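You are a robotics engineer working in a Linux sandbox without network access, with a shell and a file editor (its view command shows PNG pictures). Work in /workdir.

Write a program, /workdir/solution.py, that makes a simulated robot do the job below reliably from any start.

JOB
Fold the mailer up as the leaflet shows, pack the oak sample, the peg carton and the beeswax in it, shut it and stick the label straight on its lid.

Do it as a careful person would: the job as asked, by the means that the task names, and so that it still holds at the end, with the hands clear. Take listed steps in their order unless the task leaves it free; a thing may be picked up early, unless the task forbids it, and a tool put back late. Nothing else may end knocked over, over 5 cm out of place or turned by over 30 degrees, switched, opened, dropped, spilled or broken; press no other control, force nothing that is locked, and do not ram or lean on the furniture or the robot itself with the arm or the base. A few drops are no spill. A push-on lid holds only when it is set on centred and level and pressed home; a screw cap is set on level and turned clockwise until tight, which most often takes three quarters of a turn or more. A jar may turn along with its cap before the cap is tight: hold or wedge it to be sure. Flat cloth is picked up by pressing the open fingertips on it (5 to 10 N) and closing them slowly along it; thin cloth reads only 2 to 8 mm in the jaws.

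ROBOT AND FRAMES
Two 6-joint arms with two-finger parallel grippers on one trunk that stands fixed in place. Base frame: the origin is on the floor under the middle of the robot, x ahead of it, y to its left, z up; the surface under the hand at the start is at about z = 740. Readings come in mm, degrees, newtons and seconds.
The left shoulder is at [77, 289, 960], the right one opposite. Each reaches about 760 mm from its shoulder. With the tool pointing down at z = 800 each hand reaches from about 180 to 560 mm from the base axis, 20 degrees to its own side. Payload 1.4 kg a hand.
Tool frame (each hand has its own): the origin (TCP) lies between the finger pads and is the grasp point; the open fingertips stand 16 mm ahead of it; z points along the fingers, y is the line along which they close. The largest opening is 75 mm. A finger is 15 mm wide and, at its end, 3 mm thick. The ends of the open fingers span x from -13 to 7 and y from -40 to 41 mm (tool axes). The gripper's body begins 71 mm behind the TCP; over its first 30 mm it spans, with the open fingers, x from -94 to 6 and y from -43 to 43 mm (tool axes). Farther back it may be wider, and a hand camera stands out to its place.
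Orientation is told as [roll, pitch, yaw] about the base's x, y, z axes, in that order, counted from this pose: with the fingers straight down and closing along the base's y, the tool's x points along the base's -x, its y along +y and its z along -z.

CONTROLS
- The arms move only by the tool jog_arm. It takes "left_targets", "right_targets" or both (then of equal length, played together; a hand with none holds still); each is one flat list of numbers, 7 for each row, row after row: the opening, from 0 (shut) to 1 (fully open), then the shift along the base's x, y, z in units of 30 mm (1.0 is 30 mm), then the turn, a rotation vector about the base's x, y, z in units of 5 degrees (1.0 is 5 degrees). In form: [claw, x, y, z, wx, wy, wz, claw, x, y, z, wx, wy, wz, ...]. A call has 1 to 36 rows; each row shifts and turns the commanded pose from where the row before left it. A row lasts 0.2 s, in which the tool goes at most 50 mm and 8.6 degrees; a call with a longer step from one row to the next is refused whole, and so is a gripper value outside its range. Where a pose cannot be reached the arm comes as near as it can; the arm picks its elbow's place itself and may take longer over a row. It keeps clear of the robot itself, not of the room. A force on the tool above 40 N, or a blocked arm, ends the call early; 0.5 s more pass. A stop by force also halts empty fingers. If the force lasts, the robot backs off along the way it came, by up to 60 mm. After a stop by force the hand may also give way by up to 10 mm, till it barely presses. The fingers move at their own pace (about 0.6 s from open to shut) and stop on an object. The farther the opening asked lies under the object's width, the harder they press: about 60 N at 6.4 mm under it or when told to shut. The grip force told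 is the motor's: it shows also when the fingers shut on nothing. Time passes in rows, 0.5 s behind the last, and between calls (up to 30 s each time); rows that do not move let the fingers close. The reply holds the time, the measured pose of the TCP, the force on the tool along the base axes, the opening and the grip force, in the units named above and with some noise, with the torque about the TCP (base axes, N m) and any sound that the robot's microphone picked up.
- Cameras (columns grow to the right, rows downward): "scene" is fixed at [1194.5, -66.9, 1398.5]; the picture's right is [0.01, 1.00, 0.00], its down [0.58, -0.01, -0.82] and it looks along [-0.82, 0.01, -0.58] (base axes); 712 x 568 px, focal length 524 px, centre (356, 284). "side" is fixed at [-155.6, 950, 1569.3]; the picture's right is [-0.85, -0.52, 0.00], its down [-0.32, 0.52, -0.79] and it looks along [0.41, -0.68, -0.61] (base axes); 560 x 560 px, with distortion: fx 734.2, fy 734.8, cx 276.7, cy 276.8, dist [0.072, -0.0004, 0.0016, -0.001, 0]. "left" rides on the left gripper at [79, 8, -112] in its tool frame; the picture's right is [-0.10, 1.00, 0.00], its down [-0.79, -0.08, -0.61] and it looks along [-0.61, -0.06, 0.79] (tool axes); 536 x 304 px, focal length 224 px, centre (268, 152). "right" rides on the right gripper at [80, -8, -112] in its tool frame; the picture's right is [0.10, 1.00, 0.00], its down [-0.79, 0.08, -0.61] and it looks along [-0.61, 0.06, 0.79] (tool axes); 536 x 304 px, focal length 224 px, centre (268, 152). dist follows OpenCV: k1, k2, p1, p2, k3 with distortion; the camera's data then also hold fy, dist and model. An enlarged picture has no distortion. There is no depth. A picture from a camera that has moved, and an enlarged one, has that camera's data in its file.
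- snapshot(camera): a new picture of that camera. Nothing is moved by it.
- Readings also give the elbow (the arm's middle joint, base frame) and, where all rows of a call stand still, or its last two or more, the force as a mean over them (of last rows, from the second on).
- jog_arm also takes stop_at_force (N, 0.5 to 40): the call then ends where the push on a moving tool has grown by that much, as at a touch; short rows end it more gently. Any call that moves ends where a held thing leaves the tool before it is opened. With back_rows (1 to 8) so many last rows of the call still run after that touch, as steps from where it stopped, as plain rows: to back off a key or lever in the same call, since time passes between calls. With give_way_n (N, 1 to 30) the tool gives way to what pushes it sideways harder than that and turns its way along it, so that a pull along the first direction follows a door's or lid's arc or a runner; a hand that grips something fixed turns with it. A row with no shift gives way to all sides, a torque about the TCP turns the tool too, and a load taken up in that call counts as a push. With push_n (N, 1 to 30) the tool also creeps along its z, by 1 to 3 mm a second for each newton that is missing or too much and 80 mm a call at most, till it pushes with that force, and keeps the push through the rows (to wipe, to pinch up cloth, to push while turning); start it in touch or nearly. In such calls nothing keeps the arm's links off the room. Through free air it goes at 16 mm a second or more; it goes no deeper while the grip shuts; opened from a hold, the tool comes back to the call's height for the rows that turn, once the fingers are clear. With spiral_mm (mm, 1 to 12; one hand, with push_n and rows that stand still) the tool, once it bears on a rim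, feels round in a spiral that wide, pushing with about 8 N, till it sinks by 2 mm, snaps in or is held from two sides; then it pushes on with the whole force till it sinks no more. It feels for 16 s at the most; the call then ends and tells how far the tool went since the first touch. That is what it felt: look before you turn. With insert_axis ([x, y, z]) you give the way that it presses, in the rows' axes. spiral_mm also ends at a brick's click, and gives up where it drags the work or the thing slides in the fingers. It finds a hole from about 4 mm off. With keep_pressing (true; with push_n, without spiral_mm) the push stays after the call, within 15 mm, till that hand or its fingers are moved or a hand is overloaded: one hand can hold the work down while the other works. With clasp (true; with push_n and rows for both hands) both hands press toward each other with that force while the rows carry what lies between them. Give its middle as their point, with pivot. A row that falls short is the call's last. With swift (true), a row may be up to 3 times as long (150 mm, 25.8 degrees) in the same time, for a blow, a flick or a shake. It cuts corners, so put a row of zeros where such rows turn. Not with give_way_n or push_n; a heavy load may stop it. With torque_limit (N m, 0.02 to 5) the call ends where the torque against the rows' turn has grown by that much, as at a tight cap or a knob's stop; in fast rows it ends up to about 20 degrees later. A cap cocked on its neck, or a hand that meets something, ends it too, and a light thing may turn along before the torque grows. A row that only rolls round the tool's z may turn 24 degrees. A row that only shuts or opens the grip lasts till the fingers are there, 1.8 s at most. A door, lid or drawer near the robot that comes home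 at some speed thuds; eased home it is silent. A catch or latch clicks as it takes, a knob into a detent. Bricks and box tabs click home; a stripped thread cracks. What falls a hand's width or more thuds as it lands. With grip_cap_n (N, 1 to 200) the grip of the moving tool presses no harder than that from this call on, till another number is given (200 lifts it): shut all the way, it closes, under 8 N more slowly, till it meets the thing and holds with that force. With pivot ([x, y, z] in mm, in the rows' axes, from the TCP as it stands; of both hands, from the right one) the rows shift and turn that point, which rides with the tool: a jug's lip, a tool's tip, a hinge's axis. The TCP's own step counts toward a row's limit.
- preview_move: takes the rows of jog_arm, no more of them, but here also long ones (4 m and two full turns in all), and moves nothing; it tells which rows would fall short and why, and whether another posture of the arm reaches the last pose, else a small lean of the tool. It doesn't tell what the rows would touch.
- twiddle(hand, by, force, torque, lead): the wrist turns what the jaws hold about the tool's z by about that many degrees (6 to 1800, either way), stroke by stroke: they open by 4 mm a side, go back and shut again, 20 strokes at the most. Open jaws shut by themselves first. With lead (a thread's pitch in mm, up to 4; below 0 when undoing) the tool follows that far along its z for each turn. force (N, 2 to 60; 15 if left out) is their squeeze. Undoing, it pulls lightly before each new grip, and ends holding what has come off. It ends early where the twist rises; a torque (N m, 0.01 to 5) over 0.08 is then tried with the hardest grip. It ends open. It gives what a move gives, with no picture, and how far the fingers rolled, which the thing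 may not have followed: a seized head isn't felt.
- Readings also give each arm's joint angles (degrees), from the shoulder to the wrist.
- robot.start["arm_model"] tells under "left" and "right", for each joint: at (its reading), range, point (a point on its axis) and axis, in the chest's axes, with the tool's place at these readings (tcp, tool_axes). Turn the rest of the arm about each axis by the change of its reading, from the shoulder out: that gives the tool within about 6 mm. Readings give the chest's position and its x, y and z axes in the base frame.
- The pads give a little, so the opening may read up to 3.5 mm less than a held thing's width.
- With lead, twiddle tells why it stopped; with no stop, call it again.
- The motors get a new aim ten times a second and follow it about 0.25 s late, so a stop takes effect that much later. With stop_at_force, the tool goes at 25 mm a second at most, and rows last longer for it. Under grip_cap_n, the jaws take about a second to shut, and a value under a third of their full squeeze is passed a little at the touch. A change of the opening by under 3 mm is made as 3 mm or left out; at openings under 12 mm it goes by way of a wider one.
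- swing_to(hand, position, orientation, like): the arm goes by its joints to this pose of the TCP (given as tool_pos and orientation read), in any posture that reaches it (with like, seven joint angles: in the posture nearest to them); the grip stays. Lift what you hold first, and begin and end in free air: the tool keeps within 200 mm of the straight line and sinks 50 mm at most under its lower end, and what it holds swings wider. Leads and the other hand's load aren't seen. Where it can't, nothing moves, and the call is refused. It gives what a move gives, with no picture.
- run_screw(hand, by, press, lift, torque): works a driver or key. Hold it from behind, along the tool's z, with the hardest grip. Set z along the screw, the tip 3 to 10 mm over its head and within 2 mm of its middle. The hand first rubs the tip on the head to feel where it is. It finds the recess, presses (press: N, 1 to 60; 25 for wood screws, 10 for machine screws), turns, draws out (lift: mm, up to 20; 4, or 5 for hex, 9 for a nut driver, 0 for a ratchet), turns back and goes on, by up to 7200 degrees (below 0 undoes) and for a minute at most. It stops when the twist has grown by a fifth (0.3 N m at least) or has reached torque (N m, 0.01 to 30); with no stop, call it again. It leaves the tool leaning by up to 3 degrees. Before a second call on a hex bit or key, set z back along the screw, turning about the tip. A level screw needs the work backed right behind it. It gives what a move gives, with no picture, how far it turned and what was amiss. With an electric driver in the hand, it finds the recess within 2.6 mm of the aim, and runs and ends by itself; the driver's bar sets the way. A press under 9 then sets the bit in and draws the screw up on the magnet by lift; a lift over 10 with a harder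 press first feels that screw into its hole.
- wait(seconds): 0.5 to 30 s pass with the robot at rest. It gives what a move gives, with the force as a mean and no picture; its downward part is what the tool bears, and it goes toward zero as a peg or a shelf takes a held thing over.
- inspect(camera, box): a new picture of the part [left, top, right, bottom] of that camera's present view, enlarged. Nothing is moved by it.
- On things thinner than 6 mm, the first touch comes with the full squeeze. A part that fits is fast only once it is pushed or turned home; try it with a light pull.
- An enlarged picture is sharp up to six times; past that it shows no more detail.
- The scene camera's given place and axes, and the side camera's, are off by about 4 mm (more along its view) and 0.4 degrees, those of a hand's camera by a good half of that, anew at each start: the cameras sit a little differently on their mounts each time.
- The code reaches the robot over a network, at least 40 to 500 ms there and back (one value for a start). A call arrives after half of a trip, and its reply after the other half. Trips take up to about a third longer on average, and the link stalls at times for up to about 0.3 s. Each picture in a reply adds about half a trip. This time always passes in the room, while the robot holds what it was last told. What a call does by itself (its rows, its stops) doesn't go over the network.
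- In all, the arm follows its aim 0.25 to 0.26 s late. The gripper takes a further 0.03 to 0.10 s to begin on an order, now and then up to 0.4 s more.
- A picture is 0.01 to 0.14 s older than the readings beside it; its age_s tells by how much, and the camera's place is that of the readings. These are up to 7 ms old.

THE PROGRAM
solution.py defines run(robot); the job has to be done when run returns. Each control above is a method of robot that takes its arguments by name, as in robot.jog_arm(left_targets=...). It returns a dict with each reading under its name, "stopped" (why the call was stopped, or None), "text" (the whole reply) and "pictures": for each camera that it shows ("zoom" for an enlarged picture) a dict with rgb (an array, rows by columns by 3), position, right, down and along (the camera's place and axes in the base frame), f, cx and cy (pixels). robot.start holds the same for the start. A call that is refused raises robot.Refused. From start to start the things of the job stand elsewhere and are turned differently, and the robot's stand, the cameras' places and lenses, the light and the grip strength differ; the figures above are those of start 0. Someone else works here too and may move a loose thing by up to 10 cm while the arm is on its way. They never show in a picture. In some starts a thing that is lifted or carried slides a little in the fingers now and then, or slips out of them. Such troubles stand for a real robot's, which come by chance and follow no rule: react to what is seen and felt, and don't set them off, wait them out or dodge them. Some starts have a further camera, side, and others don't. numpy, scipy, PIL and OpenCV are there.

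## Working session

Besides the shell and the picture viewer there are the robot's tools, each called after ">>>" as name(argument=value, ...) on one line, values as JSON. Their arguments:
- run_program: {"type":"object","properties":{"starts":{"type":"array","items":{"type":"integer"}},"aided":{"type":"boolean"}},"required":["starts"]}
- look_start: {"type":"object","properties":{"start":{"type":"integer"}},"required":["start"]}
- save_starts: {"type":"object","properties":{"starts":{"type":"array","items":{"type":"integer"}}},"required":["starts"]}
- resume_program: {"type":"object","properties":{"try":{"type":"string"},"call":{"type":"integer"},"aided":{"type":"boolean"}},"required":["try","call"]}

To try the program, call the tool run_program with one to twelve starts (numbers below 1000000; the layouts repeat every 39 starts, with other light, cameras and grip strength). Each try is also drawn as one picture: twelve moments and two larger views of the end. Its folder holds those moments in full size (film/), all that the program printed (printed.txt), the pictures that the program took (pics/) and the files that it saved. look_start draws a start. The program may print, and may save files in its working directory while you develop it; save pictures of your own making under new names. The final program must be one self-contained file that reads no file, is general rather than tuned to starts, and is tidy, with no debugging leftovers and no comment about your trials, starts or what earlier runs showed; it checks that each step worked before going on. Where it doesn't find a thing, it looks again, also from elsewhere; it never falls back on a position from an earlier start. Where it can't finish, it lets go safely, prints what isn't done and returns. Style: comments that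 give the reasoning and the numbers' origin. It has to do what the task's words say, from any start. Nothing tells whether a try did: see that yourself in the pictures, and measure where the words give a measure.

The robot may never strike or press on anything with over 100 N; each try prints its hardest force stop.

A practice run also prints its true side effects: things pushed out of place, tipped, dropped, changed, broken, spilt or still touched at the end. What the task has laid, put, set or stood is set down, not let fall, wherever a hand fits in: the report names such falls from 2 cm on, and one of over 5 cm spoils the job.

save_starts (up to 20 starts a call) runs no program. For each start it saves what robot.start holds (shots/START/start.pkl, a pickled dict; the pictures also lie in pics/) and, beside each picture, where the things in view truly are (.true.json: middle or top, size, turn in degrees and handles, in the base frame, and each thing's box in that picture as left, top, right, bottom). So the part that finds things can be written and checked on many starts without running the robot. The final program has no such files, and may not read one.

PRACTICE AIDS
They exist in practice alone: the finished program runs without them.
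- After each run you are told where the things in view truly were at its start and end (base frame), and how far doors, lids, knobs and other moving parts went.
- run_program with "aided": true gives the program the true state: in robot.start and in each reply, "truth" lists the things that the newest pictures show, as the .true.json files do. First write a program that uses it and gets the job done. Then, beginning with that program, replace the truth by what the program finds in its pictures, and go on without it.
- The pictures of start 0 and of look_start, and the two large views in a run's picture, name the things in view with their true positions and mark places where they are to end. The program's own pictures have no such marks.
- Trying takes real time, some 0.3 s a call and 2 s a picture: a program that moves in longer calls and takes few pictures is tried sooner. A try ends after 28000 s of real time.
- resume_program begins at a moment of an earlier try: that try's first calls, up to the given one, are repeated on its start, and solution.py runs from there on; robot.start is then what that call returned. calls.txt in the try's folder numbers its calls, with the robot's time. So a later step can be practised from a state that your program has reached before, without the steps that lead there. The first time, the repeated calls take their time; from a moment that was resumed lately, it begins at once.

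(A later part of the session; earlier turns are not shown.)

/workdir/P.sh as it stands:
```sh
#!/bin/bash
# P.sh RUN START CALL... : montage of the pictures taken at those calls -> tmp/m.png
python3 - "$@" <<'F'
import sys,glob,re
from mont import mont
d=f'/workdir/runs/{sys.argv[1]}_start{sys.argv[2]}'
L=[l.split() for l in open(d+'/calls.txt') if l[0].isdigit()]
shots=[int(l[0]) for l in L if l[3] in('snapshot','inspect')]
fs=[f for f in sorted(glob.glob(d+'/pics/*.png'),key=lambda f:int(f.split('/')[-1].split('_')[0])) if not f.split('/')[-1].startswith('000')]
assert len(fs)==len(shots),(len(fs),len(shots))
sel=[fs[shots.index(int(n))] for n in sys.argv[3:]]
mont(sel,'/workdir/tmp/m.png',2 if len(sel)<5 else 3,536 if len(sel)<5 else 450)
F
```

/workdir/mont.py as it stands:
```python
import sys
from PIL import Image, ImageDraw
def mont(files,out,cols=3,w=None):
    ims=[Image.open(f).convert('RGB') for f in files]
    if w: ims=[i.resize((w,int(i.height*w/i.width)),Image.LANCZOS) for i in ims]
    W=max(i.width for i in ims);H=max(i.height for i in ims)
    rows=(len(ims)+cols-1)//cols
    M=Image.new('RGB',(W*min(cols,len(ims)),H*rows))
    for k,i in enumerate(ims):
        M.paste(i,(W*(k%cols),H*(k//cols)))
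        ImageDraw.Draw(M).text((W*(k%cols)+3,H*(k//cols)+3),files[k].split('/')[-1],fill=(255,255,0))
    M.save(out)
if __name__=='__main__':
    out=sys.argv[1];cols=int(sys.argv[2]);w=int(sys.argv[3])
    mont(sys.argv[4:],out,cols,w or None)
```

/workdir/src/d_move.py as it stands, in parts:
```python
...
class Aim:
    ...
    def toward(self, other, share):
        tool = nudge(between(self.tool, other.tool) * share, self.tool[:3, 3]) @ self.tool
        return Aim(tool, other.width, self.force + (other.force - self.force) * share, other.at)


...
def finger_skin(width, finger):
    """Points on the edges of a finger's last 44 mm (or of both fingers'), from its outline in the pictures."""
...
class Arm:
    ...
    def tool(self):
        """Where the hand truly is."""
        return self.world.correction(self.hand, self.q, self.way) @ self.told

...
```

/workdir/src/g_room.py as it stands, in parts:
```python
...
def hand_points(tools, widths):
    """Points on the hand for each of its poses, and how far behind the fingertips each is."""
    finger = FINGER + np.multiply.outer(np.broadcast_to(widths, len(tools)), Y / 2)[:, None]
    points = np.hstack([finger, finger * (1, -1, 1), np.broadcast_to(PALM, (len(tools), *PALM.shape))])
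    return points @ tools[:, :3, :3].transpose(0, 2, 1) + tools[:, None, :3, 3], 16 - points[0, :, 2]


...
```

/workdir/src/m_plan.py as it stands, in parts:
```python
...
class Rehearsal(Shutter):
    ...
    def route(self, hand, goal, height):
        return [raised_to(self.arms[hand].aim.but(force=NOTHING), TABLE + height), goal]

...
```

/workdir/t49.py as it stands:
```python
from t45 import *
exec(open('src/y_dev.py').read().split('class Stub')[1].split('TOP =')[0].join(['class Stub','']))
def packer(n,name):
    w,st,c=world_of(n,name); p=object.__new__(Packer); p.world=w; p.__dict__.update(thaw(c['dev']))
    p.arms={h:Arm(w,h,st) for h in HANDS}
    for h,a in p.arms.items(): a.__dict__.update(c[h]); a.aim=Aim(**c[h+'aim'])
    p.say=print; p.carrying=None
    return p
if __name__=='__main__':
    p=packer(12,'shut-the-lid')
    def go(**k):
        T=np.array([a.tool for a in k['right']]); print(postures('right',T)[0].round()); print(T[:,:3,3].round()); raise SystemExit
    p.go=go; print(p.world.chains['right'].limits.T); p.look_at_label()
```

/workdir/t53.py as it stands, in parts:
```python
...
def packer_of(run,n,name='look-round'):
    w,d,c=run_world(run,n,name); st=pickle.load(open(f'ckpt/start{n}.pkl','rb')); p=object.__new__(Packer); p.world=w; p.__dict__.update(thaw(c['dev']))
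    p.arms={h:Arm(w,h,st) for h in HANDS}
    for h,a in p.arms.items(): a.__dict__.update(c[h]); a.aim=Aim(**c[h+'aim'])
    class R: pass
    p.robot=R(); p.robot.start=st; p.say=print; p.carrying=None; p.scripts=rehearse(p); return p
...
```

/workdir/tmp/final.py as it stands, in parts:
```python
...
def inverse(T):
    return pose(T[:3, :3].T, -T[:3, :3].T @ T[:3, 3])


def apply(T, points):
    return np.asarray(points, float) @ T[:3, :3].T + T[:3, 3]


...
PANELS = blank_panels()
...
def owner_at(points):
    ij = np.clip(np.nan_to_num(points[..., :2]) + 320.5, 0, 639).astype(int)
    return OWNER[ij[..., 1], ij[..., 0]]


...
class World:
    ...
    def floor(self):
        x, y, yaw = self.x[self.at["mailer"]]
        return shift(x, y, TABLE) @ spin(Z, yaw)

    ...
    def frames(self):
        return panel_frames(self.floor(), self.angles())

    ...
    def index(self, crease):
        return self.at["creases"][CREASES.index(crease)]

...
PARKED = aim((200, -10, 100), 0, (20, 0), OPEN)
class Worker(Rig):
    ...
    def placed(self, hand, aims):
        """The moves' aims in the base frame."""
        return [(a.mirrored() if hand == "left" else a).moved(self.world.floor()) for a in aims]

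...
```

```bash
cd /workdir && cat src/d_move.py src/c_world.py
```

```text
# ---------------------------------------------------------------- moving

# The jaws' largest opening and the time of a row, as the task tells them.
OPEN = 75.0
ROW = 0.2
# Degrees that each joint gives for a newton metre (its lag over its load). The force readings are mostly friction, so
# forces are made by commanding the joints that much farther.
GIVE = np.array([0.72, 0.72, 0.72, 5.7, 5.7, 5.7])


class Hindered(Exception):
    """A step did not go as it should."""


class Aim:
    """Where a hand is to be: its true pose, its opening, and the force that it is to put on the tool point `at`."""

    def __init__(self, tool, width, force=(0, 0, 0), at=(0, 0, 16)):
        self.tool, self.width, self.force, self.at = tool, width, np.array(force, float), np.array(at, float)

    def moved(self, T):
        return Aim(T @ self.tool, self.width, T[:3, :3] @ self.force, self.at)

    def but(self, width=None, force=None):
        return Aim(self.tool, self.width if width is None else width, self.force if force is None else force, self.at)

    def drawn_back(self, by):
        return self.moved(shift(*-by * self.tool[:3, 2]))

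    def mirrored(self):
        """The same for the other hand, on the mailer's other side."""
        flip = np.diag([-1.0, 1, 1, 1]) @ self.tool @ np.diag([1.0, -1, 1, 1])
        return Aim(flip, self.width, self.force * (-1, 1, 1), self.at * (1, -1, 1))

    def toward(self, other, share):
        tool = nudge(between(self.tool, other.tool) * share, self.tool[:3, 3]) @ self.tool
        return Aim(tool, other.width, self.force + (other.force - self.force) * share, other.at)


def poses_of(aims):
    return np.array([one.tool for one in aims])


def widths_of(aims):
    return np.array([one.width for one in aims])


def aim(point, camera, lean=(0, 0), width=0.0, force=(0, 0, 0), at=(0, 0, 16)):
    """The hand with its point `at` on `point`, fingers down, the camera's side toward the bearing `camera`,
    and its top leant toward +u and then toward +v by `lean`."""
    turn = spin(-X, lean[1]) @ spin(Y, lean[0]) @ spin(Z, camera) @ spin(X, 180)
    return Aim(shift(*point) @ turn @ shift(*-np.array(at, float)), width, force, at)


def fingertip(width, finger=0):
    """The corners of a fingertip (+1 or -1 along the tool's y), or of both (0): 15 mm wide and 16 mm ahead of the
    TCP by the task, and 4.5 mm thick with its pad."""
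    sides = [s * (width / 2 + y) for s in ([finger] if finger else [1, -1]) for y in (0, 4.5)]
    return np.array([(x, y, 16.3) for x in (-8.5, 7) for y in sides])


def touch(point, way, camera, lean=(0, 0), width=0.0, force=(0, 0, 0), finger=0):
    """As `aim`, with the fingertip that leads along `way` just touching the plane across it at `point`."""
    corners = fingertip(width, finger)
    middle = corners.mean(0)
    turn = aim(point, camera, lean).tool[:3, :3]
    ahead = ((corners - middle) @ turn.T @ way).max()
    return aim(np.array(point) - ahead * np.array(way), camera, lean, width, force, middle)


def finger_skin(width, finger):
    """Points on the edges of a finger's last 44 mm (or of both fingers'), from its outline in the pictures."""
    z = np.arange(16.3, -28, -1.5)
    slope = np.interp(-z, (-16.3, 0, 20, 33), (-8.5, -19.5, -32, -48))
    back = np.interp(-z, (-16.3, 0, 12, 28), (4.5, 5.5, 8, 14))
    return np.concatenate([np.c_[x + 0 * z, s * (width / 2 + y) + 0 * z, z] for s in ([finger] if finger else [1, -1])
                           for x, y in ((7, 0), (7, back), (-8.5, back), (slope, 0), (slope, 4.5))])


def against(panel, frame, spot, camera, lean, width=0.0, finger=0, force=(0, 0, 0)):
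    """The hand with its fingertip behind `spot` of a panel, so near that the finger touches the outer face.
    `force` is told in the flat blank's axes."""
    tip = fingertip(width, finger).mean(0)
    hand = aim(apply(frame, (*spot, 0)), camera, lean, width, frame[:3, :3] @ force, tip)
    skin = apply(inverse(frame) @ hand.tool, finger_skin(width, finger))
    over = skin[owner_at(skin) == list(PANELS).index(panel) + 1, 2].max()
    return hand.moved(shift(*-over * frame[:3, 2]))


def hooked(frame, edge, inward, camera, lean, tip, overlap=0.0, along=0.0, across=0.0, width=0.0):
    """The hand with its point `tip` reaching `overlap` past a panel's edge, behind its outer face. It pushes
    `along` the panel (`inward` from the edge) and `across` it."""
    inward, normal = frame[:3, :3] @ inward, frame[:3, 2]
    hand = aim(apply(frame, (*edge, 0)), camera, lean, width, along * inward + across * normal, tip)
    fingers = hand.tool[:3, 2]
    return hand.moved(shift(*overlap * (fingers if fingers @ normal < 0 else inward)))


class Arm:
    """Turns aims into rows. A joint sticks till the command leads it by a certain angle, its `lead`, which is learnt
    for each way round. `way` tells for each joint which way it last turned, from -1 to 1."""

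    def __init__(self, world, hand, start):
        self.world, self.hand, self.chain = world, hand, world.chains[hand]
        self.lead = np.outer([-1, 1], [0.3, 1.0, 0.8, 0.6, 0.6, 0.4])
        self.way, self.adrift = np.zeros(6), False
        self.read(start)
        self.command, self.aim, self.aim_q = self.told, Aim(self.tool(), OPEN), self.q

    def read(self, reply):
        turn = Rotation.from_euler("xyz", reply[self.hand + "_orientation"], degrees=True).as_matrix()
        self.told = pose(turn @ np.diag([-1.0, 1, -1]), reply[self.hand + "_tool_pos"])
        self.q = self.chain.solve(self.told, np.array(reply[self.hand + "_joint angles"])[REAL_JOINTS])
        self.width = reply[self.hand + "_width"]
        self.force = np.array(reply[self.hand + "_contact_force"])

    def tool(self):
        """Where the hand truly is."""
        return self.world.correction(self.hand, self.q, self.way) @ self.told

    def torques(self, q, goal):
        """The newton metres that the joints need for an aim's force."""
        wrench = np.r_[goal.force, np.cross(goal.tool[:3, :3] @ goal.at, goal.force) * np.radians(1)]
        return wrench @ self.chain.jacobian(q) / np.radians(1) / 1000

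    def row(self, goal):
        """The row that takes the command on to a goal; several, if one would near the limit of 50 mm or 8.6 degrees."""
        q = self.aim_q
        for _ in range(2):
            q = self.chain.solve(inverse(self.world.correction(self.hand, q, self.way)) @ goal.tool, q)
        load = GIVE * self.torques(q, goal)
        change = q - self.aim_q + 0.3 * (load - GIVE * self.torques(self.aim_q, self.aim))
        self.way = np.clip(self.way + change / 0.1, -1, 1)
        lead = self.lead.mean(0) + (self.lead[1] - self.lead[0]) / 2 * self.way + load
        command = self.chain.forward(np.clip(q + lead, *self.chain.limits.T))[0]
        # The robot refuses to come near its crossbar; leaning away about the fingertips gains 2 mm a degree.
        for _ in range(15):
            if off_body(hand_points(command[None], OPEN)[0]).min() > 6:
                break
            command = spin(unit(np.cross(X, command[:3, 2])), 1, apply(command, (0, 0, 16))) @ command
        step = between(self.command, command)
        self.command, self.aim, self.aim_q = command, goal, q
        n = int(max(np.linalg.norm(step[:3]) / 48, np.linalg.norm(step[3:]) / 8.3)) + 1
        return [[goal.width / OPEN, *(step[:3] / n / 30), *(step[3:] / n / 5)]] * n

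    def learn(self):
        """After a free move, what a joint lags is its lead. One move may change that by 0.8 degrees at most."""
        lead = self.chain.solve(self.command, self.q) - self.q
        for side, moved in enumerate((self.way < -0.99, self.way > 0.99)):
            self.lead[side, moved] += 0.7 * np.clip(lead - self.lead[side], -0.8, 0.8)[moved]

    def restart(self):
        """Lets the next move set out from where the hand is, not from where it was to be."""
        self.aim, self.aim_q = Aim(self.tool(), self.aim.width), self.q


class Rig:
    """The robot, as told in the world's true frame."""

    def __init__(self, robot):
        self.robot = robot
        self.world = World(robot.start)
        self.arms = {hand: Arm(self.world, hand, robot.start) for hand in HANDS}
        # The good in the jaws, the clicks heard, their count when a side was curled, and the holds' corrections in mm.
        self.carrying, self.clicks, self.curled, self.offsets = None, 0, {}, dict.fromkeys(HANDS, 0)
        self.fixed = [name for name in robot.start["pictures"] if name not in HANDS]
        for hand in HANDS:
            self.world.mounts[hand] = find_mount(View(robot.start["pictures"][hand]), hand)

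    def call(self, tool, **arguments):
        return getattr(self.robot, tool)(**arguments)

    def play(self, paths, speed, rest=0, **options):
        """Takes each hand through its aims (the hands' n-th aims together) at `speed` mm a second, where a degree
        counts as 3 mm and a newton as 2. Then it stands still for `rest` rows."""
        marks, last = [], {hand: self.arms[hand].aim for hand in paths}
        for k in range(max(map(len, paths.values()))):
            ends, count = {hand: path[min(k, len(path) - 1)] for hand, path in paths.items()}, 1
            for hand, end in ends.items():
                change = between(last[hand].tool, end.tool)
                length = max(np.linalg.norm(change[:3]), np.linalg.norm(change[3:]) * 3,
                             np.linalg.norm(end.force - last[hand].force) * 2)
                count = max(count, length / (speed * ROW), np.linalg.norm(change[3:]) / 7.5)
            count = int(np.ceil(count - 0.05))
            marks += [{hand: last[hand].toward(end, (i + 1) / count) for hand, end in ends.items()}
                      for i in range(count)]
            last = ends
        return self.send(marks + [last] * rest, int(speed <= 70), options)

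    def send(self, marks, jolts, options):
        """Plays the marks in calls of about 30 rows. It goes on where card slips from the jaws that was only being
        bent, after so many `jolts` of card that snaps through, and till rows have fallen short by 12 mm in all."""
        slack = 12
        while marks:
            rows, ends, states = {hand: [] for hand in marks[0]}, [0], [self.states()]
            while len(ends) <= len(marks) and ends[-1] < 30:
                for hand, mark in marks[len(ends) - 1].items():
                    rows[hand] += self.arms[hand].row(mark)
                ends.append(max(map(len, rows.values())))
                states.append(self.states())
                for made in rows.values():
                    made += [[made[-1][0]] + [0] * 6] * (ends[-1] - len(made))
            try:
                reply = self.call("jog_arm", **options, **{
                    hand + "_targets": [float(x) for row in made for x in row] for hand, made in rows.items()})
            except self.robot.Refused as refusal:
                self.states(states[0])
                raise Hindered(str(refusal)) from None
            self.clicks += reply.get("heard", "").count("click")
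            done, stop = len(ends) - 1, reply["stopped"]
            short = re.search(r"row (\d+): .*short by ([\d.]+) mm and ([\d.]+) deg", reply["text"])
            if short and not stop:
                done = np.searchsorted(ends, int(short[1]))
                self.states(states[done])
                slack -= float(short[2]) + float(short[3]) if int(short[1]) in ends else np.inf
            for hand, arm in self.arms.items():
                arm.read(reply)
                arm.adrift |= bool(short) and hand in rows
            if stop or slack < 0:
                # A stop resets both arms' commands, so a hand that holds the work has to be told its force again.
                holding = {hand: arm.aim for hand, arm in self.arms.items() if hand not in rows and arm.aim.force.any()}
                for hand in HANDS if stop else rows:
                    self.arms[hand].command, self.arms[hand].adrift = self.arms[hand].told, True
                    self.arms[hand].restart()
                jolts -= "force on the tool" in (stop or "")
                if self.carrying or jolts < 0 or not re.search("left the tool|force on the tool", stop or ""):
                    raise Hindered(stop or "a pose is out of reach")
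                done = min(np.searchsorted(ends, int(re.search(r"row (\d+)", stop)[1])), len(marks) - 1)
                marks = [{**mark, **holding} for mark in marks]
            marks = marks[done:]
        return reply

    def states(self, earlier=()):
        """All that is known of the arms; an earlier such state is first restored."""
        for arm, state in zip(self.arms.values(), earlier):
            vars(arm).update(state)
        return [dict(vars(arm)) for arm in self.arms.values()]

    def go(self, speed=170, within=None, **paths):
        """Through free air; with `within`, it corrects till the fingertips are so many mm from the last aims."""
        for _ in range(4):
            for hand in paths:
                self.arms[hand].restart()
            self.play(paths, speed, rest=1 if within else 0)
            for hand in paths:
                self.arms[hand].learn()
            paths = {hand: path[-1:] for hand, path in paths.items() if within and np.linalg.norm(
                apply(self.arms[hand].tool(), path[-1].at) - apply(path[-1].tool, path[-1].at)) > within}
            if not paths:
                break

    def anchor(self, hand):
        """A stop leaves the commanded pose unknown; in free air, a swing to where the hand is sets it anew."""
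        arm = self.arms[hand]
        turn = Rotation.from_matrix(arm.told[:3, :3] @ np.diag([-1.0, 1, -1])).as_euler("xyz", degrees=True)
        arm.command, arm.adrift = arm.told, False
        arm.read(self.call("swing_to", hand=hand, position=arm.told[:3, 3].tolist(), orientation=turn.tolist()))

    def push(self, speed=50, rest=0, **options):
        """In touch with something: the lag tells nothing about the joints' friction then."""
        return self.play({hand: options.pop(hand) for hand in HANDS if hand in options}, speed, rest, **options)

    def steady_view(self, hand):
        """A nearly straight arm goes on settling for a second, by degrees that the readings don't show."""
        self.arms[hand].read(self.call("wait", seconds=1.2))
        return self.view(hand)

    def view(self, name, picture=None):
        """A camera's new picture (or a given one), with its corrected pose and the part that the hands hide."""
        view = View(picture or self.call("snapshot", camera=name)["pictures"][name])
        view.name = name
        if name in HANDS:
            view.q, view.way = self.arms[name].q, self.arms[name].way
        self.world.place(view)
        view.hidden = np.maximum(*(hand_mask(view, arm.tool(), arm.width) for arm in self.arms.values()))
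        return view


# ---------------------------------------------------------------- what is known

# Degrees by which each joint errs beyond all that the filter models: at the fingertips that is about a millimetre.
DRIFT = [0.08, 0.1, 0.1, 0.2, 0.2, 0.2]


class World:
    """A Kalman filter over the errors of both arms, the fixed cameras, the mailer's place and its creases.

    An arm errs by offsets of its joints, by its base's pose, by its camera's place, by sag under its own weight, by
    play (a joint trails in the way it last turned) and by drift. The spreads cover the task's figures: a hand is 2 to
    6 degrees off, mostly in the wrist, and a fixed camera 4 mm and 0.4 degrees. Sag and play belong to this kind of
    arm, so they set out from what its cameras show against its readings, in degrees."""

    def __init__(self, start):
        self.chains = {hand: Chain(start, hand) for hand in HANDS}
        spread = {"mailer": [30, 30, 10], "creases": [0.2] * len(CREASES)}
        for hand in HANDS:
            spread[hand, "joints"] = [1, 1.5, 1.5, 3, 3, 3]
            spread[hand, "base"] = [10, 10, 8, 0.7, 0.7, 0.7]
            spread[hand, "tool"] = [1, 1, 1]
            spread[hand, "sag"] = [0.15, 0.15, 0.2]
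            spread[hand, "play"] = [0.04, 0.03, 0.03, 0.07, 0.07, 0.07]
            spread[hand, "drift"] = DRIFT
        for camera in ("scene", "side"):
            spread[camera] = [5, 5, 5, 0.4, 0.4, 0.4]
        ends = np.cumsum([len(s) for s in spread.values()])
        self.at = {key: np.arange(end - len(s), end) for (key, s), end in zip(spread.items(), ends)}
        self.x = np.zeros(ends[-1])
        self.P = np.diag(np.concatenate(list(spread.values())) ** 2.0)
        for hand in HANDS:
            self.x[self.at[hand, "sag"]] = (0.28, 0.1, 0.42)
            self.x[self.at[hand, "play"]] = (-0.14, -0.02, 0, -0.03, -0.04, -0.08)
        self.mounts = {hand: nominal_mount(hand) for hand in HANDS}
        self.last_seen_at = {hand: self.chains[hand].at for hand in HANDS}

    def floor(self):
        x, y, yaw = self.x[self.at["mailer"]]
        return shift(x, y, TABLE) @ spin(Z, yaw)

    def angles(self):
        return dict(zip(CREASES, self.x[self.at["creases"]]))

    def frames(self):
        return panel_frames(self.floor(), self.angles())

    def reset(self, index, values, spread):
        """Forgets all about some unknowns, and sets them anew."""
        self.x[index] = values
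        self.P[index, :] = self.P[:, index] = 0
        self.P[index, index] = np.square(spread)

    def index(self, crease):
        return self.at["creases"][CREASES.index(crease)]

    def expect(self, crease, angle, spread):
        """A crease that has been worked on should now be at about this angle."""
        self.reset([self.index(crease)], angle, spread)

    def loosen(self, mm, degrees):
        """The mailer may have slid by about that much."""
        index = self.at["mailer"]
        self.P[index, index] += np.square([mm, mm, degrees])

    def sag(self, hand, q):
        """What each of the three pitch joints bears: the lever of the arm beyond it, as a share of a full one."""
        tool, points, axes = self.chains[hand].forward(q)
        middles = np.array([points[3], (points[3] + points[5]) / 2, (points[5] + tool[:3, 3]) / 2])
        return np.cross(middles - points[1:4], -Z) @ axes[1] / (250, 250, 100)

    def correction(self, hand, q, way):
        """The pose that carries the tool from where it is read to where it is."""
        chain, x, at = self.chains[hand], self.x, self.at
        error = x[at[hand, "joints"]] + x[at[hand, "drift"]] + x[at[hand, "play"]] * way
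        error[1:4] += x[at[hand, "sag"]] * self.sag(hand, q)
        return (nudge(x[at[hand, "base"]], chain.points[0]) @ chain.forward(q + error)[0]
                @ shift(*x[at[hand, "tool"]]) @ inverse(chain.forward(q)[0]))

    def place(self, view):
        """Sets the view's camera; returns a point and how the camera moves about it with each unknown."""
        A = np.zeros((6, len(self.x)))
        if view.name not in HANDS:
            about = view.told[:3, 3]
            view.camera = nudge(self.x[self.at[view.name]], about) @ view.told
            A[:, self.at[view.name]] = np.eye(6)
            return about, A
        hand, chain = view.name, self.chains[view.name]
        tool = self.correction(hand, view.q, view.way) @ view.told @ inverse(nominal_mount(hand))
        view.camera = tool @ self.mounts[hand]
        J = chain.jacobian(view.q)
        A[:, self.at[hand, "joints"]] = A[:, self.at[hand, "drift"]] = J
        A[:, self.at[hand, "sag"]] = J[:, 1:4] * self.sag(hand, view.q)
        A[:, self.at[hand, "play"]] = J * view.way
        A[:, self.at[hand, "base"]] = np.eye(6)
        A[:3, self.at[hand, "base"][3:]] = np.radians(np.cross(np.eye(3), tool[:3, 3] - chain.points[0])).T
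        A[:3, self.at[hand, "tool"]] = tool[:3, :3]
        return tool[:3, 3], A

    def wander(self, hand, q):
        """The part of an arm's error that no model holds fades as the arm leaves the place where it was seen."""
        kept = 0.8 * np.exp(-np.linalg.norm(q - self.last_seen_at[hand]) / 60)
        index = self.at[hand, "drift"]
        self.x[index] *= kept
        self.P[index, :] *= kept
        self.P[:, index] *= kept
        self.P[index, index] += (1 - kept ** 2) * np.square(DRIFT)
        self.last_seen_at[hand] = q

    def misses(self, view, reach):
        """How far the view's edges lie from where they are expected, and how the unknowns move them."""
        about, A = self.place(view)
        frames = self.frames()
        edges = Edges(view, frames, view.hidden)
        if len(edges.points) == 0:
            return edges, np.zeros((0, len(self.x))), np.zeros(0), np.zeros(0, bool)
        misses, found = edges.search(view, reach)
        points, across = edges.points, edges.across
        J = -np.hstack([across, np.radians(np.cross(points - about, across))]) @ A
        turning = np.radians(np.cross(points - frames["floor"][:3, 3], across)[:, 2])
        J[:, self.at["mailer"]] = np.c_[across[:, :2], turning]
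        for k, name in enumerate(CREASES):
            _, at, axis, _ = PANELS[name]
            rides = np.array([name in lineage(panel) for panel in PANELS])[edges.panel]
            moment = np.radians(np.cross(points - apply(frames[name], at), across)) @ frames[name][:3, :3] @ axis
            J[:, self.at["creases"][k]] = moment * rides
        return edges, J, misses, found

    def search(self, views, choices):
        """Tries the values of each group of unknowns in turn, and keeps those whose silhouette covers most card.
        Scores are in square millimetres; each degree or millimetre off the expected value costs 4."""
        votes = [card_votes(view) * (2 * view.depth(self.floor()[:3, 3]) / view.f[0]) ** 2 for view in views]
        expected = self.x.copy()

        def score(index, values):
            self.x[index] = values
            frames = self.frames()
            for view in views:
                self.place(view)
            return (sum(np.sum(vote * silhouette(view, frames, vote.shape)) for view, vote in zip(views, votes))
                    - 4 * np.abs(values - expected[index]).max())

        for index, rows in choices * min(len(choices), 3):
            self.x[index] = max([self.x[index], *rows], key=partial(score, index))

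    def fit(self, views, reaches=(12, 8, 5, 3, 2, 2)):
        """Moves the unknowns till the blank's edges lie on those in the views, which are sought within ever fewer
        mm. Returns how many edge points end within 1.2 mm, and how many were sought."""
        for view in views:
            if view.name in HANDS:
                self.wander(view.name, view.q)
        before, prior = self.x.copy(), np.linalg.inv(self.P)
        for reach in reaches:
            parts = [self.misses(view, reach) for view in views]
            J, misses, found = (np.concatenate([part[k] for part in parts]) for k in (1, 2, 3))
            step, information = robust_step(J[found], misses[found], reach / 3, prior, self.x - before)
            self.x = self.x + step
        self.P = np.linalg.inv(information)
        for view in views:
            self.place(view)
        good = found & (np.abs(misses - J @ step) < 1.2)
        return good.sum(), len(good)
```

```bash
cd /workdir && ./P.sh 081 176 594 595 600 601; grep -n "59[6-9]\|60[0-3]" runs/081_start176/log.txt | grep -v look | cut -c1-300 | head -12
```

```text
130:377 t=600 pinched: r [ 89 -58  63] err[ 1 -1 -2] w2.9 g5 F[0 0 1] M=385,-17,741,-87,0 rfe=90 lbe=90 lfe=90 low=19 row=18 rbe=90 fw=49
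131:378 t=602 front: r [91 -8 44] err[3 4 0] w2.9 g5 F[ 3 -7  3] M=387,-17,741,-85,0 rfe=89 rbe=90 row=18 lbe=90 lfe=90 low=19 fw=91
222:== crease the tuck flap done at call 596 t=962
```

View /workdir/tmp/m.png

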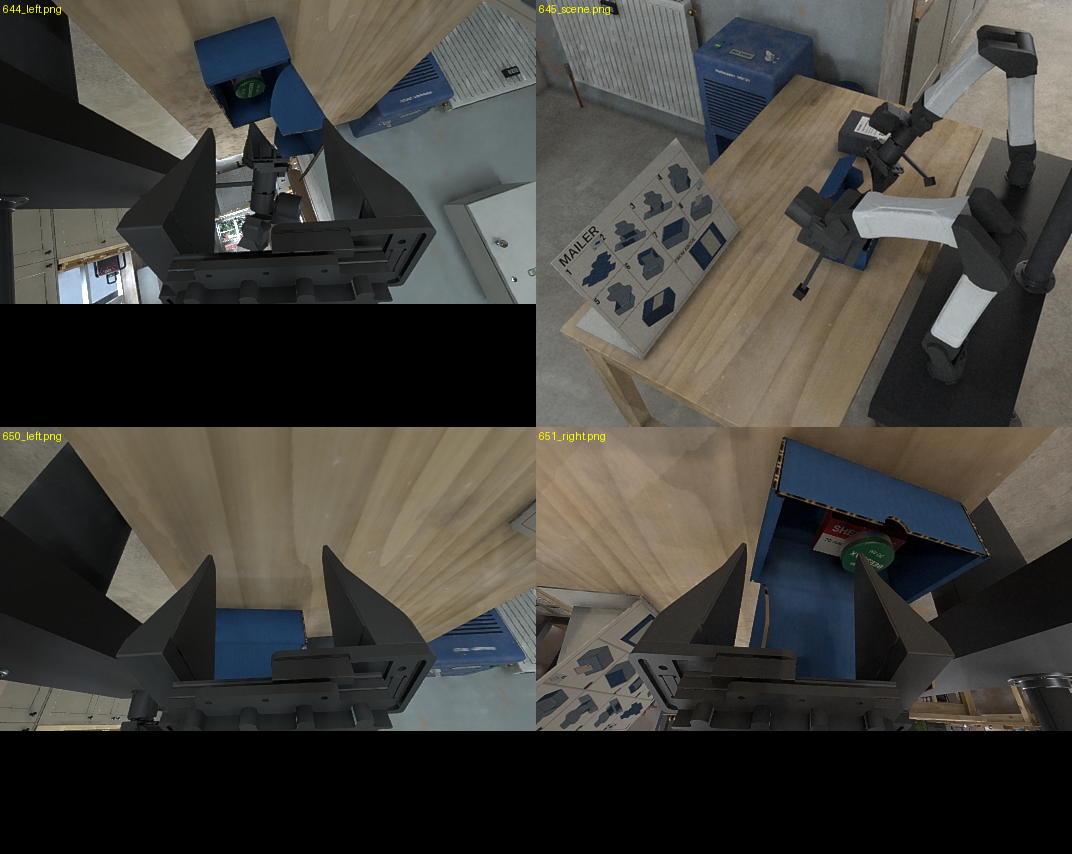

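```bash
cd /workdir && cat t87.py | head -40; cat src/a_geo.py | sed -n 60,150p; ls ckpt | grep "^176_" | tail -8
```

```text
from dv import *
import t34
class R: pass
def make(i):
    r=R(); r.start=start(i); p=object.__new__(Packer); p.robot=r; p.world=World(r.start); p.room=t34.rooms()[i]; p.say=lambda *a:None
    m=[t for t in truth(i) if t['name']=='mailer'][0] if isinstance(truth(i),list) else truth(i)['mailer']
    p.world.x[p.world.at['mailer']]=(*m['centre'][:2],m['yaw'])
    return p
for i in map(int,sys.argv[1:]):
    p=make(i); t=time.time(); p.scripts=rehearse(p); p.choose_lies(); t=time.time()-t
    print(i,"%.0f s"%t,flush=True)
    if t>10 or "ears" not in p.lies:
      print(i,'%.0f s'%t,p.lie().round(),'both %.1f'%p.best_lie('ears','box')[1],p.lies.get('ears',np.zeros(0)).round())
      if 'ears' not in p.lies:
        for k,l in p.lies.items(): m=p.scripts[k].margins(p.world,p.room,*l); print('    ',k[:28].ljust(28),l.round(),'%.1f'%shortfall(m).sum(),m.round(1))

def nudge(six, about):
    """A turn by the rotation vector six[3:] about a point, then a shift by six[:3]."""
    angle = np.linalg.norm(six[3:])
    return shift(*six[:3]) @ spin(six[3:] / max(angle, 1e-12), angle, about)


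def between(A, B):
    """The shift and the rotation vector that take pose A to pose B."""
    return np.r_[B[:3, 3] - A[:3, 3], Rotation.from_matrix(B[:3, :3] @ A[:3, :3].T).as_rotvec(degrees=True)]


def inverse(T):
    return pose(T[:3, :3].T, -T[:3, :3].T @ T[:3, 3])


def apply(T, points):
    return np.asarray(points, float) @ T[:3, :3].T + T[:3, 3]


def cos(degrees):
    return np.cos(np.radians(degrees))


def sin(degrees):
    return np.sin(np.radians(degrees))


# ---------------------------------------------------------------- the blank

def mirrored(half):
    return half + [(-u, v) for u, v in reversed(half)]


def blank_panels():
    """name -> (parent, point on the crease, crease axis, outline), as the blank lies flat. The outlines are traced in
    pictures of it. A side flap has three strips: the outer wall, the wall's top and the inner wall."""
    notch = [(11 * cos(a), -127.5 + 11 * sin(a)) for a in (70, 35, 0)]
    corner = [(55 + 22 * cos(a), 283 + 22 * sin(a)) for a in (0, 22, 45, 68, 90)]
    panels = {
        "floor": (None, (0, 0), X, mirrored([(93.2, -59), (93.2, 59)])),
        "front": ("floor", (0, -59), -X, mirrored(notch + [(90.3, -127.5), (90.3, -59)])),
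        "back": ("floor", (0, 59), X, mirrored([(90.3, 59), (90.3, 128)])),
        "lid": ("back", (0, 128), X, mirrored([(82.4, 128), (82.4, 243)])),
        "tuck": ("lid", (0, 243), X, mirrored([(77, 243)] + corner)),
    }
    ear = [(90, 62), (141, 62), (144, 65), (144, 110.5), (119, 124), (90, 125.3)]
    one_side = {
        "front ear": ("front", 90, [(u, -v) for u, v in ear]),
        "back ear": ("back", 90, ear),
        "outer": ("floor", 93.2, [(93.2, -60.2), (162.3, -60.2), (162.3, 60.2), (93.2, 60.2)]),
        "top": ("outer", 162.3, [(162.3, -56.3), (169.2, -56), (169.2, 56), (162.3, 56.3)]),
        "inner": ("top", 169.2, [(169.2, -56), (235.3, -52.8), (235.3, 52.8), (169.2, 56)]),
        "wing": ("lid", 81.7, [(81.7, 130.5), (91, 131.4), (99.3, 134.6), (111.2, 142.7), (124, 155.2),
                               (136.6, 171.6), (141, 179.4), (141, 214.5), (81.7, 236)]),
    }
    for side, s in (("right", 1), ("left", -1)):
        for name, (parent, crease, outline) in one_side.items():
            parent = f"{side} {parent}" if parent in one_side else parent
            panels[f"{side} {name}"] = (parent, (s * crease, 0), -s * Y, [(s * u, v) for u, v in outline])
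    return {name: (parent, np.array([*at, CARD / 2]), axis, np.array([(u, v, CARD / 2) for u, v in outline]))
            for name, (parent, at, axis, outline) in panels.items()}


PANELS = blank_panels()
CREASES = list(PANELS)[1:]


def panel_frames(floor, angles):
    """name -> the pose that carries the flat blank's coordinates to where that panel is."""
    frames = {"floor": floor}
    for name in CREASES:
        parent, at, axis, _ = PANELS[name]
        frames[name] = frames[parent] @ spin(axis, angles.get(name, 0.0), at)
    return frames


def lineage(name):
    """The creases between the floor and a panel."""
    return [] if name == "floor" else lineage(PANELS[name][0]) + [name]


def panel_map():
    """Which panel (counted from 1) each square millimetre of the flat blank belongs to."""
    owner = np.zeros((640, 640), np.uint8)
    for k, (_, _, _, outline) in enumerate(PANELS.values()):
        cv2.fillPoly(owner, [np.round((outline[:, :2] + 320) * 8).astype(np.int32)], k + 1, shift=3)
    return owner


OWNER = panel_map()
176_look-round_33.8.pkl
176_make-room_59.2.pkl
176_pack-the-beeswax_824.2.pkl
176_pack-the-oak-sample_757.9.pkl
176_pack-the-peg-carton_794.4.pkl
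176_raise-the-lid_850.6.pkl
176_raise-the-walls-and-roll-the-right-side_661.0.pkl
176_roll-the-left-side_715.3.pkl
```

```bash
cd /workdir && cat t53.py; cat dv.py | head -60; cat src/m_plan.py
```

```text
from t49 import *
from t50 import run_world
def packer_of(run,n,name='look-round'):
    w,d,c=run_world(run,n,name); st=pickle.load(open(f'ckpt/start{n}.pkl','rb')); p=object.__new__(Packer); p.world=w; p.__dict__.update(thaw(c['dev']))
    p.arms={h:Arm(w,h,st) for h in HANDS}
    for h,a in p.arms.items(): a.__dict__.update(c[h]); a.aim=Aim(**c[h+'aim'])
    class R: pass
    p.robot=R(); p.robot.start=st; p.say=print; p.carrying=None; p.scripts=rehearse(p); return p
def draw(p,lies,S=3):
    r=p.room; pl=r.plan(0,0).distance
    im=np.uint8(np.dstack([r.wood*120+60]*3)); im[pl<0]=(0,0,200); im[r.off_table.distance>0]//=3
    im=cv2.resize(im,None,fx=S,fy=S,interpolation=0)
    for lie,col in zip(lies,[(255,255,255),(0,255,0),(255,200,0),(0,255,255),(255,0,255)]*9):
        for q in flat(apply(lying(lie),EDGE_POINT[EDGE_CUT])):
            c=(q-TABLE_GRID[0,0])/CELL*S; cv2.circle(im,(int(c.imag),int(c.real)),1,col,-1)
    return im[::-1,::-1]
if __name__=='__main__':
    p=packer_of(sys.argv[1],int(sys.argv[2])); np.set_printoptions(precision=1,suppress=True,linewidth=200)
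    print('hand card bar table apart | L range, room, bar | R ...')
    for part,lie in p.lies.items():
        for q in ('ears','box','lid'): print(part,lie,q,p.scripts[q].margins(p.world,p.room,*lie), round(p.cost([q],lie),2))
    print(p.tr['leaflet'] if 'leaflet' in p.tr else list(p.tr))
    cv2.imwrite('tmp/m.png',draw(p,[p.lie(),p.lies['ears'],p.lies['box']]))
import sys,pickle,glob,json,time
from PIL import Image
for f in sorted(glob.glob('/workdir/src/[a-x]_*.py')): exec(compile(open(f).read(),f,'exec'))
np.set_printoptions(precision=2,suppress=True,linewidth=200)
from tools import truth,start
def draw(w,v,reach=2,k=1.5):
    e,J,m,f=w.misses(v,reach)
    im=cv2.resize(v.rgb.clip(0,255).astype(np.uint8),None,fx=k,fy=k,interpolation=cv2.INTER_CUBIC)
    for p,ok,b,mm in zip(e.pixels,f,e.bare,m):
        cv2.circle(im,tuple(np.round(((p+.5)*k-.5)*8).astype(int)),10,((0,255,0) if b else (0,255,255)) if ok and abs(mm)<1.2 else (255,0,0),-1,cv2.LINE_AA,3)
    return im
def sheet(ims,cols,name='/workdir/tmp/m.png'):
    h=max(i.shape[0] for i in ims); w=max(i.shape[1] for i in ims)
    S=np.zeros((h*(-(-len(ims)//cols)),w*cols,3),np.uint8)
    for k,i in enumerate(ims): S[k//cols*h:k//cols*h+i.shape[0],k%cols*w:k%cols*w+i.shape[1]]=i
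    Image.fromarray(S).save(name)
def fits(d):
    with open(d+'/fits.pkl','rb') as f:
        while f.peek(1): yield pickle.load(f)


# ---------------------------------------------------------------- choosing where to fold

# The middle of both arms' reach, with the lid away from the robot.
MIDDLE_LIE = np.array([390.0, 0, -90])


class Rehearsal(Shutter):
    """Goes through the moves without the robot, with the mailer at the origin, and notes where hands and card get
    to. All goes well here: hands are where they should be, and tabs click at once."""

    def __init__(self, rig):
        self.world = World(rig.robot.start)
        self.arms = {hand: Arm(self.world, hand, rig.robot.start) for hand in HANDS}
        for hand, arm in self.arms.items():
            arm.aim = self.placed(hand, [PARKED])[0]
        self.moments, self.card, self.aside = [], [], set()
        self.clicks, self.curled, self.offsets = 0, {}, dict.fromkeys(HANDS, 0)

    def play(self, paths, *_, **options):
        self.aside -= set(paths)
        for k in range(max(map(len, paths.values()))):
            now = {hand: arm.aim for hand, arm in self.arms.items() if hand not in self.aside}
            ends = {**now, **{hand: path[min(k, len(path) - 1)] for hand, path in paths.items()}}
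            changes = [between(now[hand].tool, ends[hand].tool) / (30, 30, 30, 15, 15, 15) for hand in paths]
            count = int(np.abs(changes).max()) + 1
            self.moments += [{hand: now[hand].toward(ends[hand], (i + 1) / count) for hand in now}
                             for i in range(count)]
            for hand in paths:
                self.arms[hand].aim = ends[hand]
        self.card.append(card_points(self.world.frames()))
        self.clicks += 2

    def go(self, speed=None, within=None, **paths):
        self.play(paths)

    def insist(self, hand, path, *_, **options):
        self.play({hand: path})

    def route(self, hand, goal, height):
        return [raised_to(self.arms[hand].aim.but(force=NOTHING), TABLE + height), goal]

    def stand_by(self, *hands):
        self.park(*hands)
        self.aside |= set(hands)

    def lag(self, hand):
        return NOTHING

    def survey(self, *_, **options):
        pass

    def require(self, holds, complaint):
        pass

    def show(self, *_):
        pass


class Script:
    """The room that a rehearsal needs, wherever the mailer lies: each hand's poses, the 40 moments at which the arms
    are nearest to each other, and the lowest points that hands and card sweep."""

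    def __init__(self, moments, card):
        def distinct(hands, moments):
            moments = [moment for moment in moments if all(hand in moment for hand in hands)]
            tools = np.array([[moment[hand].tool for hand in hands] for moment in moments])
            keep = thinned((tools[..., :3, :] * (60, 60, 60, 1)).reshape(len(tools), -1), 15)
            return [(tools[keep, k], widths_of([moments[i][hand] for i in keep])) for k, hand in enumerate(hands)]

        def underside(points):
            points = points[np.argsort(points[:, 2])]
            return points[thinned(points[:, :2], 10)]

        def swept(moments):
            points = [hand_points(*distinct([hand], moments)[0])[0].reshape(-1, 3) for hand in HANDS]
            return underside(np.vstack(points))

        self.poses = {hand: distinct([hand], moments)[0] for hand in HANDS}
        pairs = distinct(HANDS, moments)
        lie = shift(*MIDDLE_LIE[:2]) @ spin(Z, MIDDLE_LIE[2])
        nearest = np.argsort(arms_apart(*[(lie @ tools, widths) for tools, widths in pairs]))[:40]
        self.pairs = [(tools[nearest], widths[nearest]) for tools, widths in pairs]
        self.hands = swept(moments)
        # The robot checks the commanded pose, which lies some 1.5 mm farther for each newton.
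        self.commanded = swept([{hand: one.moved(shift(*1.5 * one.force)).but(OPEN) for hand, one in moment.items()}
                                for moment in moments])
        self.card = underside(np.vstack(card))

    def margins(self, world, room, x, y, yaw):
        lie = shift(x, y) @ spin(Z, yaw)
        hands, card = apply(lie, self.hands), apply(lie, self.card)
        tips = hands[hands[:, 2] < TABLE + 5]
        return np.r_[room.clearance(hands, room.feeder()).min() / 14, room.clearance(card, room.feeder()).min() / 12,
                     off_body(apply(lie, self.commanded)).min() / 16, -room.off_table(flat(tips)).max(initial=-99) / 12,
                     arms_apart(*[(lie @ tools, widths) for tools, widths in self.pairs]).min() / 25,
                     np.ravel([arm_margins(world, room, hand, lie @ self.poses[hand][0]).min(1) for hand in HANDS])]


def rehearse(rig):
    """A script for each of the three parts of the folding, and one for each of their steps."""
    rehearsal, scripts = Rehearsal(rig), {}
    parts = {"ears": rehearsal.ear_steps(), "box": rehearsal.box_steps(), "lid": rehearsal.lid_steps()}
    for part, moves in parts.items():
        rehearsal.moments, rehearsal.card = [], []
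        for step in moves:
            moments, card = len(rehearsal.moments), len(rehearsal.card)
            step.action()
            scripts[step.what] = Script(rehearsal.moments[moments:], rehearsal.card[card:])
        scripts[part] = Script(rehearsal.moments, rehearsal.card)
    return scripts
```

```bash
cd /workdir && cat > t95.py <<'F'
from t53 import *
def gaps(p,hand,path,n=6):
    fr=p.world.frames(); out=[]; last=p.arms[hand].aim
    for a in path:
        for i in range(n):
            b=last.toward(a,(i+1)/n); sk=apply(b.tool,np.vstack([finger_skin(b.width,0),hand_points(b.tool[None]*0+np.eye(4),b.width)[0].reshape(-1,3)]))
            best=(1e9,'')
            for name in PANELS:
                q=apply(inverse(fr[name]),sk); m=owner_at(q)==list(PANELS).index(name)+1
                if m.any() and np.abs(q[m,2]-1.5).min()<best[0]: best=(np.abs(q[m,2]-1.5).min(),name)
            out.append((np.round(apply(inverse(p.world.floor())@b.tool,(0,0,16))).astype(int).tolist(),round(b.width),round(best[0],1),best[1]))
        last=a
    return out
p=packer_of('081',int(sys.argv[1]),'crease-the-tuck-flap')
hand='right'; goal=p.placed(hand,[PARKED])[0]
for g in gaps(p,hand,p.route(hand,goal,105),3): print(g)
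F
export OMP_NUM_THREADS=1; python3 t95.py 176
```

```text
([87, -18, 84], 0, np.float64(10.7), 'right top')
([87, -18, 94], 0, np.float64(21.4), 'right top')
([87, -18, 105], 0, np.float64(32.1), 'right top')
([95, -20, 105], 75, np.float64(21.4), 'right wing')
([102, -23, 105], 75, np.float64(27.2), 'right wing')
([109, -25, 105], 75, np.float64(71.6), 'right top')
([117, -26, 105], 75, np.float64(60.7), 'right top')
([124, -27, 105], 75, np.float64(45.2), 'right top')
([132, -29, 105], 75, np.float64(44.9), 'right top')
([140, -29, 105], 75, np.float64(96.9), 'right wing')
([147, -29, 105], 75, np.float64(93.3), 'right wing')
([155, -28, 105], 75, np.float64(93.3), 'right wing')
([161, -27, 105], 75, np.float64(90.0), 'right wing')
([168, -26, 105], 75, np.float64(86.9), 'right wing')
([174, -24, 105], 75, np.float64(84.2), 'right wing')
([180, -22, 105], 75, np.float64(87.7), 'right wing')
([185, -20, 105], 75, np.float64(85.4), 'right wing')
([190, -18, 105], 75, np.float64(83.6), 'right wing')
([193, -15, 105], 75, np.float64(81.1), 'right wing')
([197, -13, 105], 75, np.float64(79.3), 'right wing')
([200, -10, 105], 75, np.float64(78.3), 'right wing')
([200, -10, 103], 75, np.float64(78.2), 'right wing')
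([200, -10, 102], 75, np.float64(78.2), 'right wing')
([200, -10, 100], 75, np.float64(78.2), 'right wing')
```

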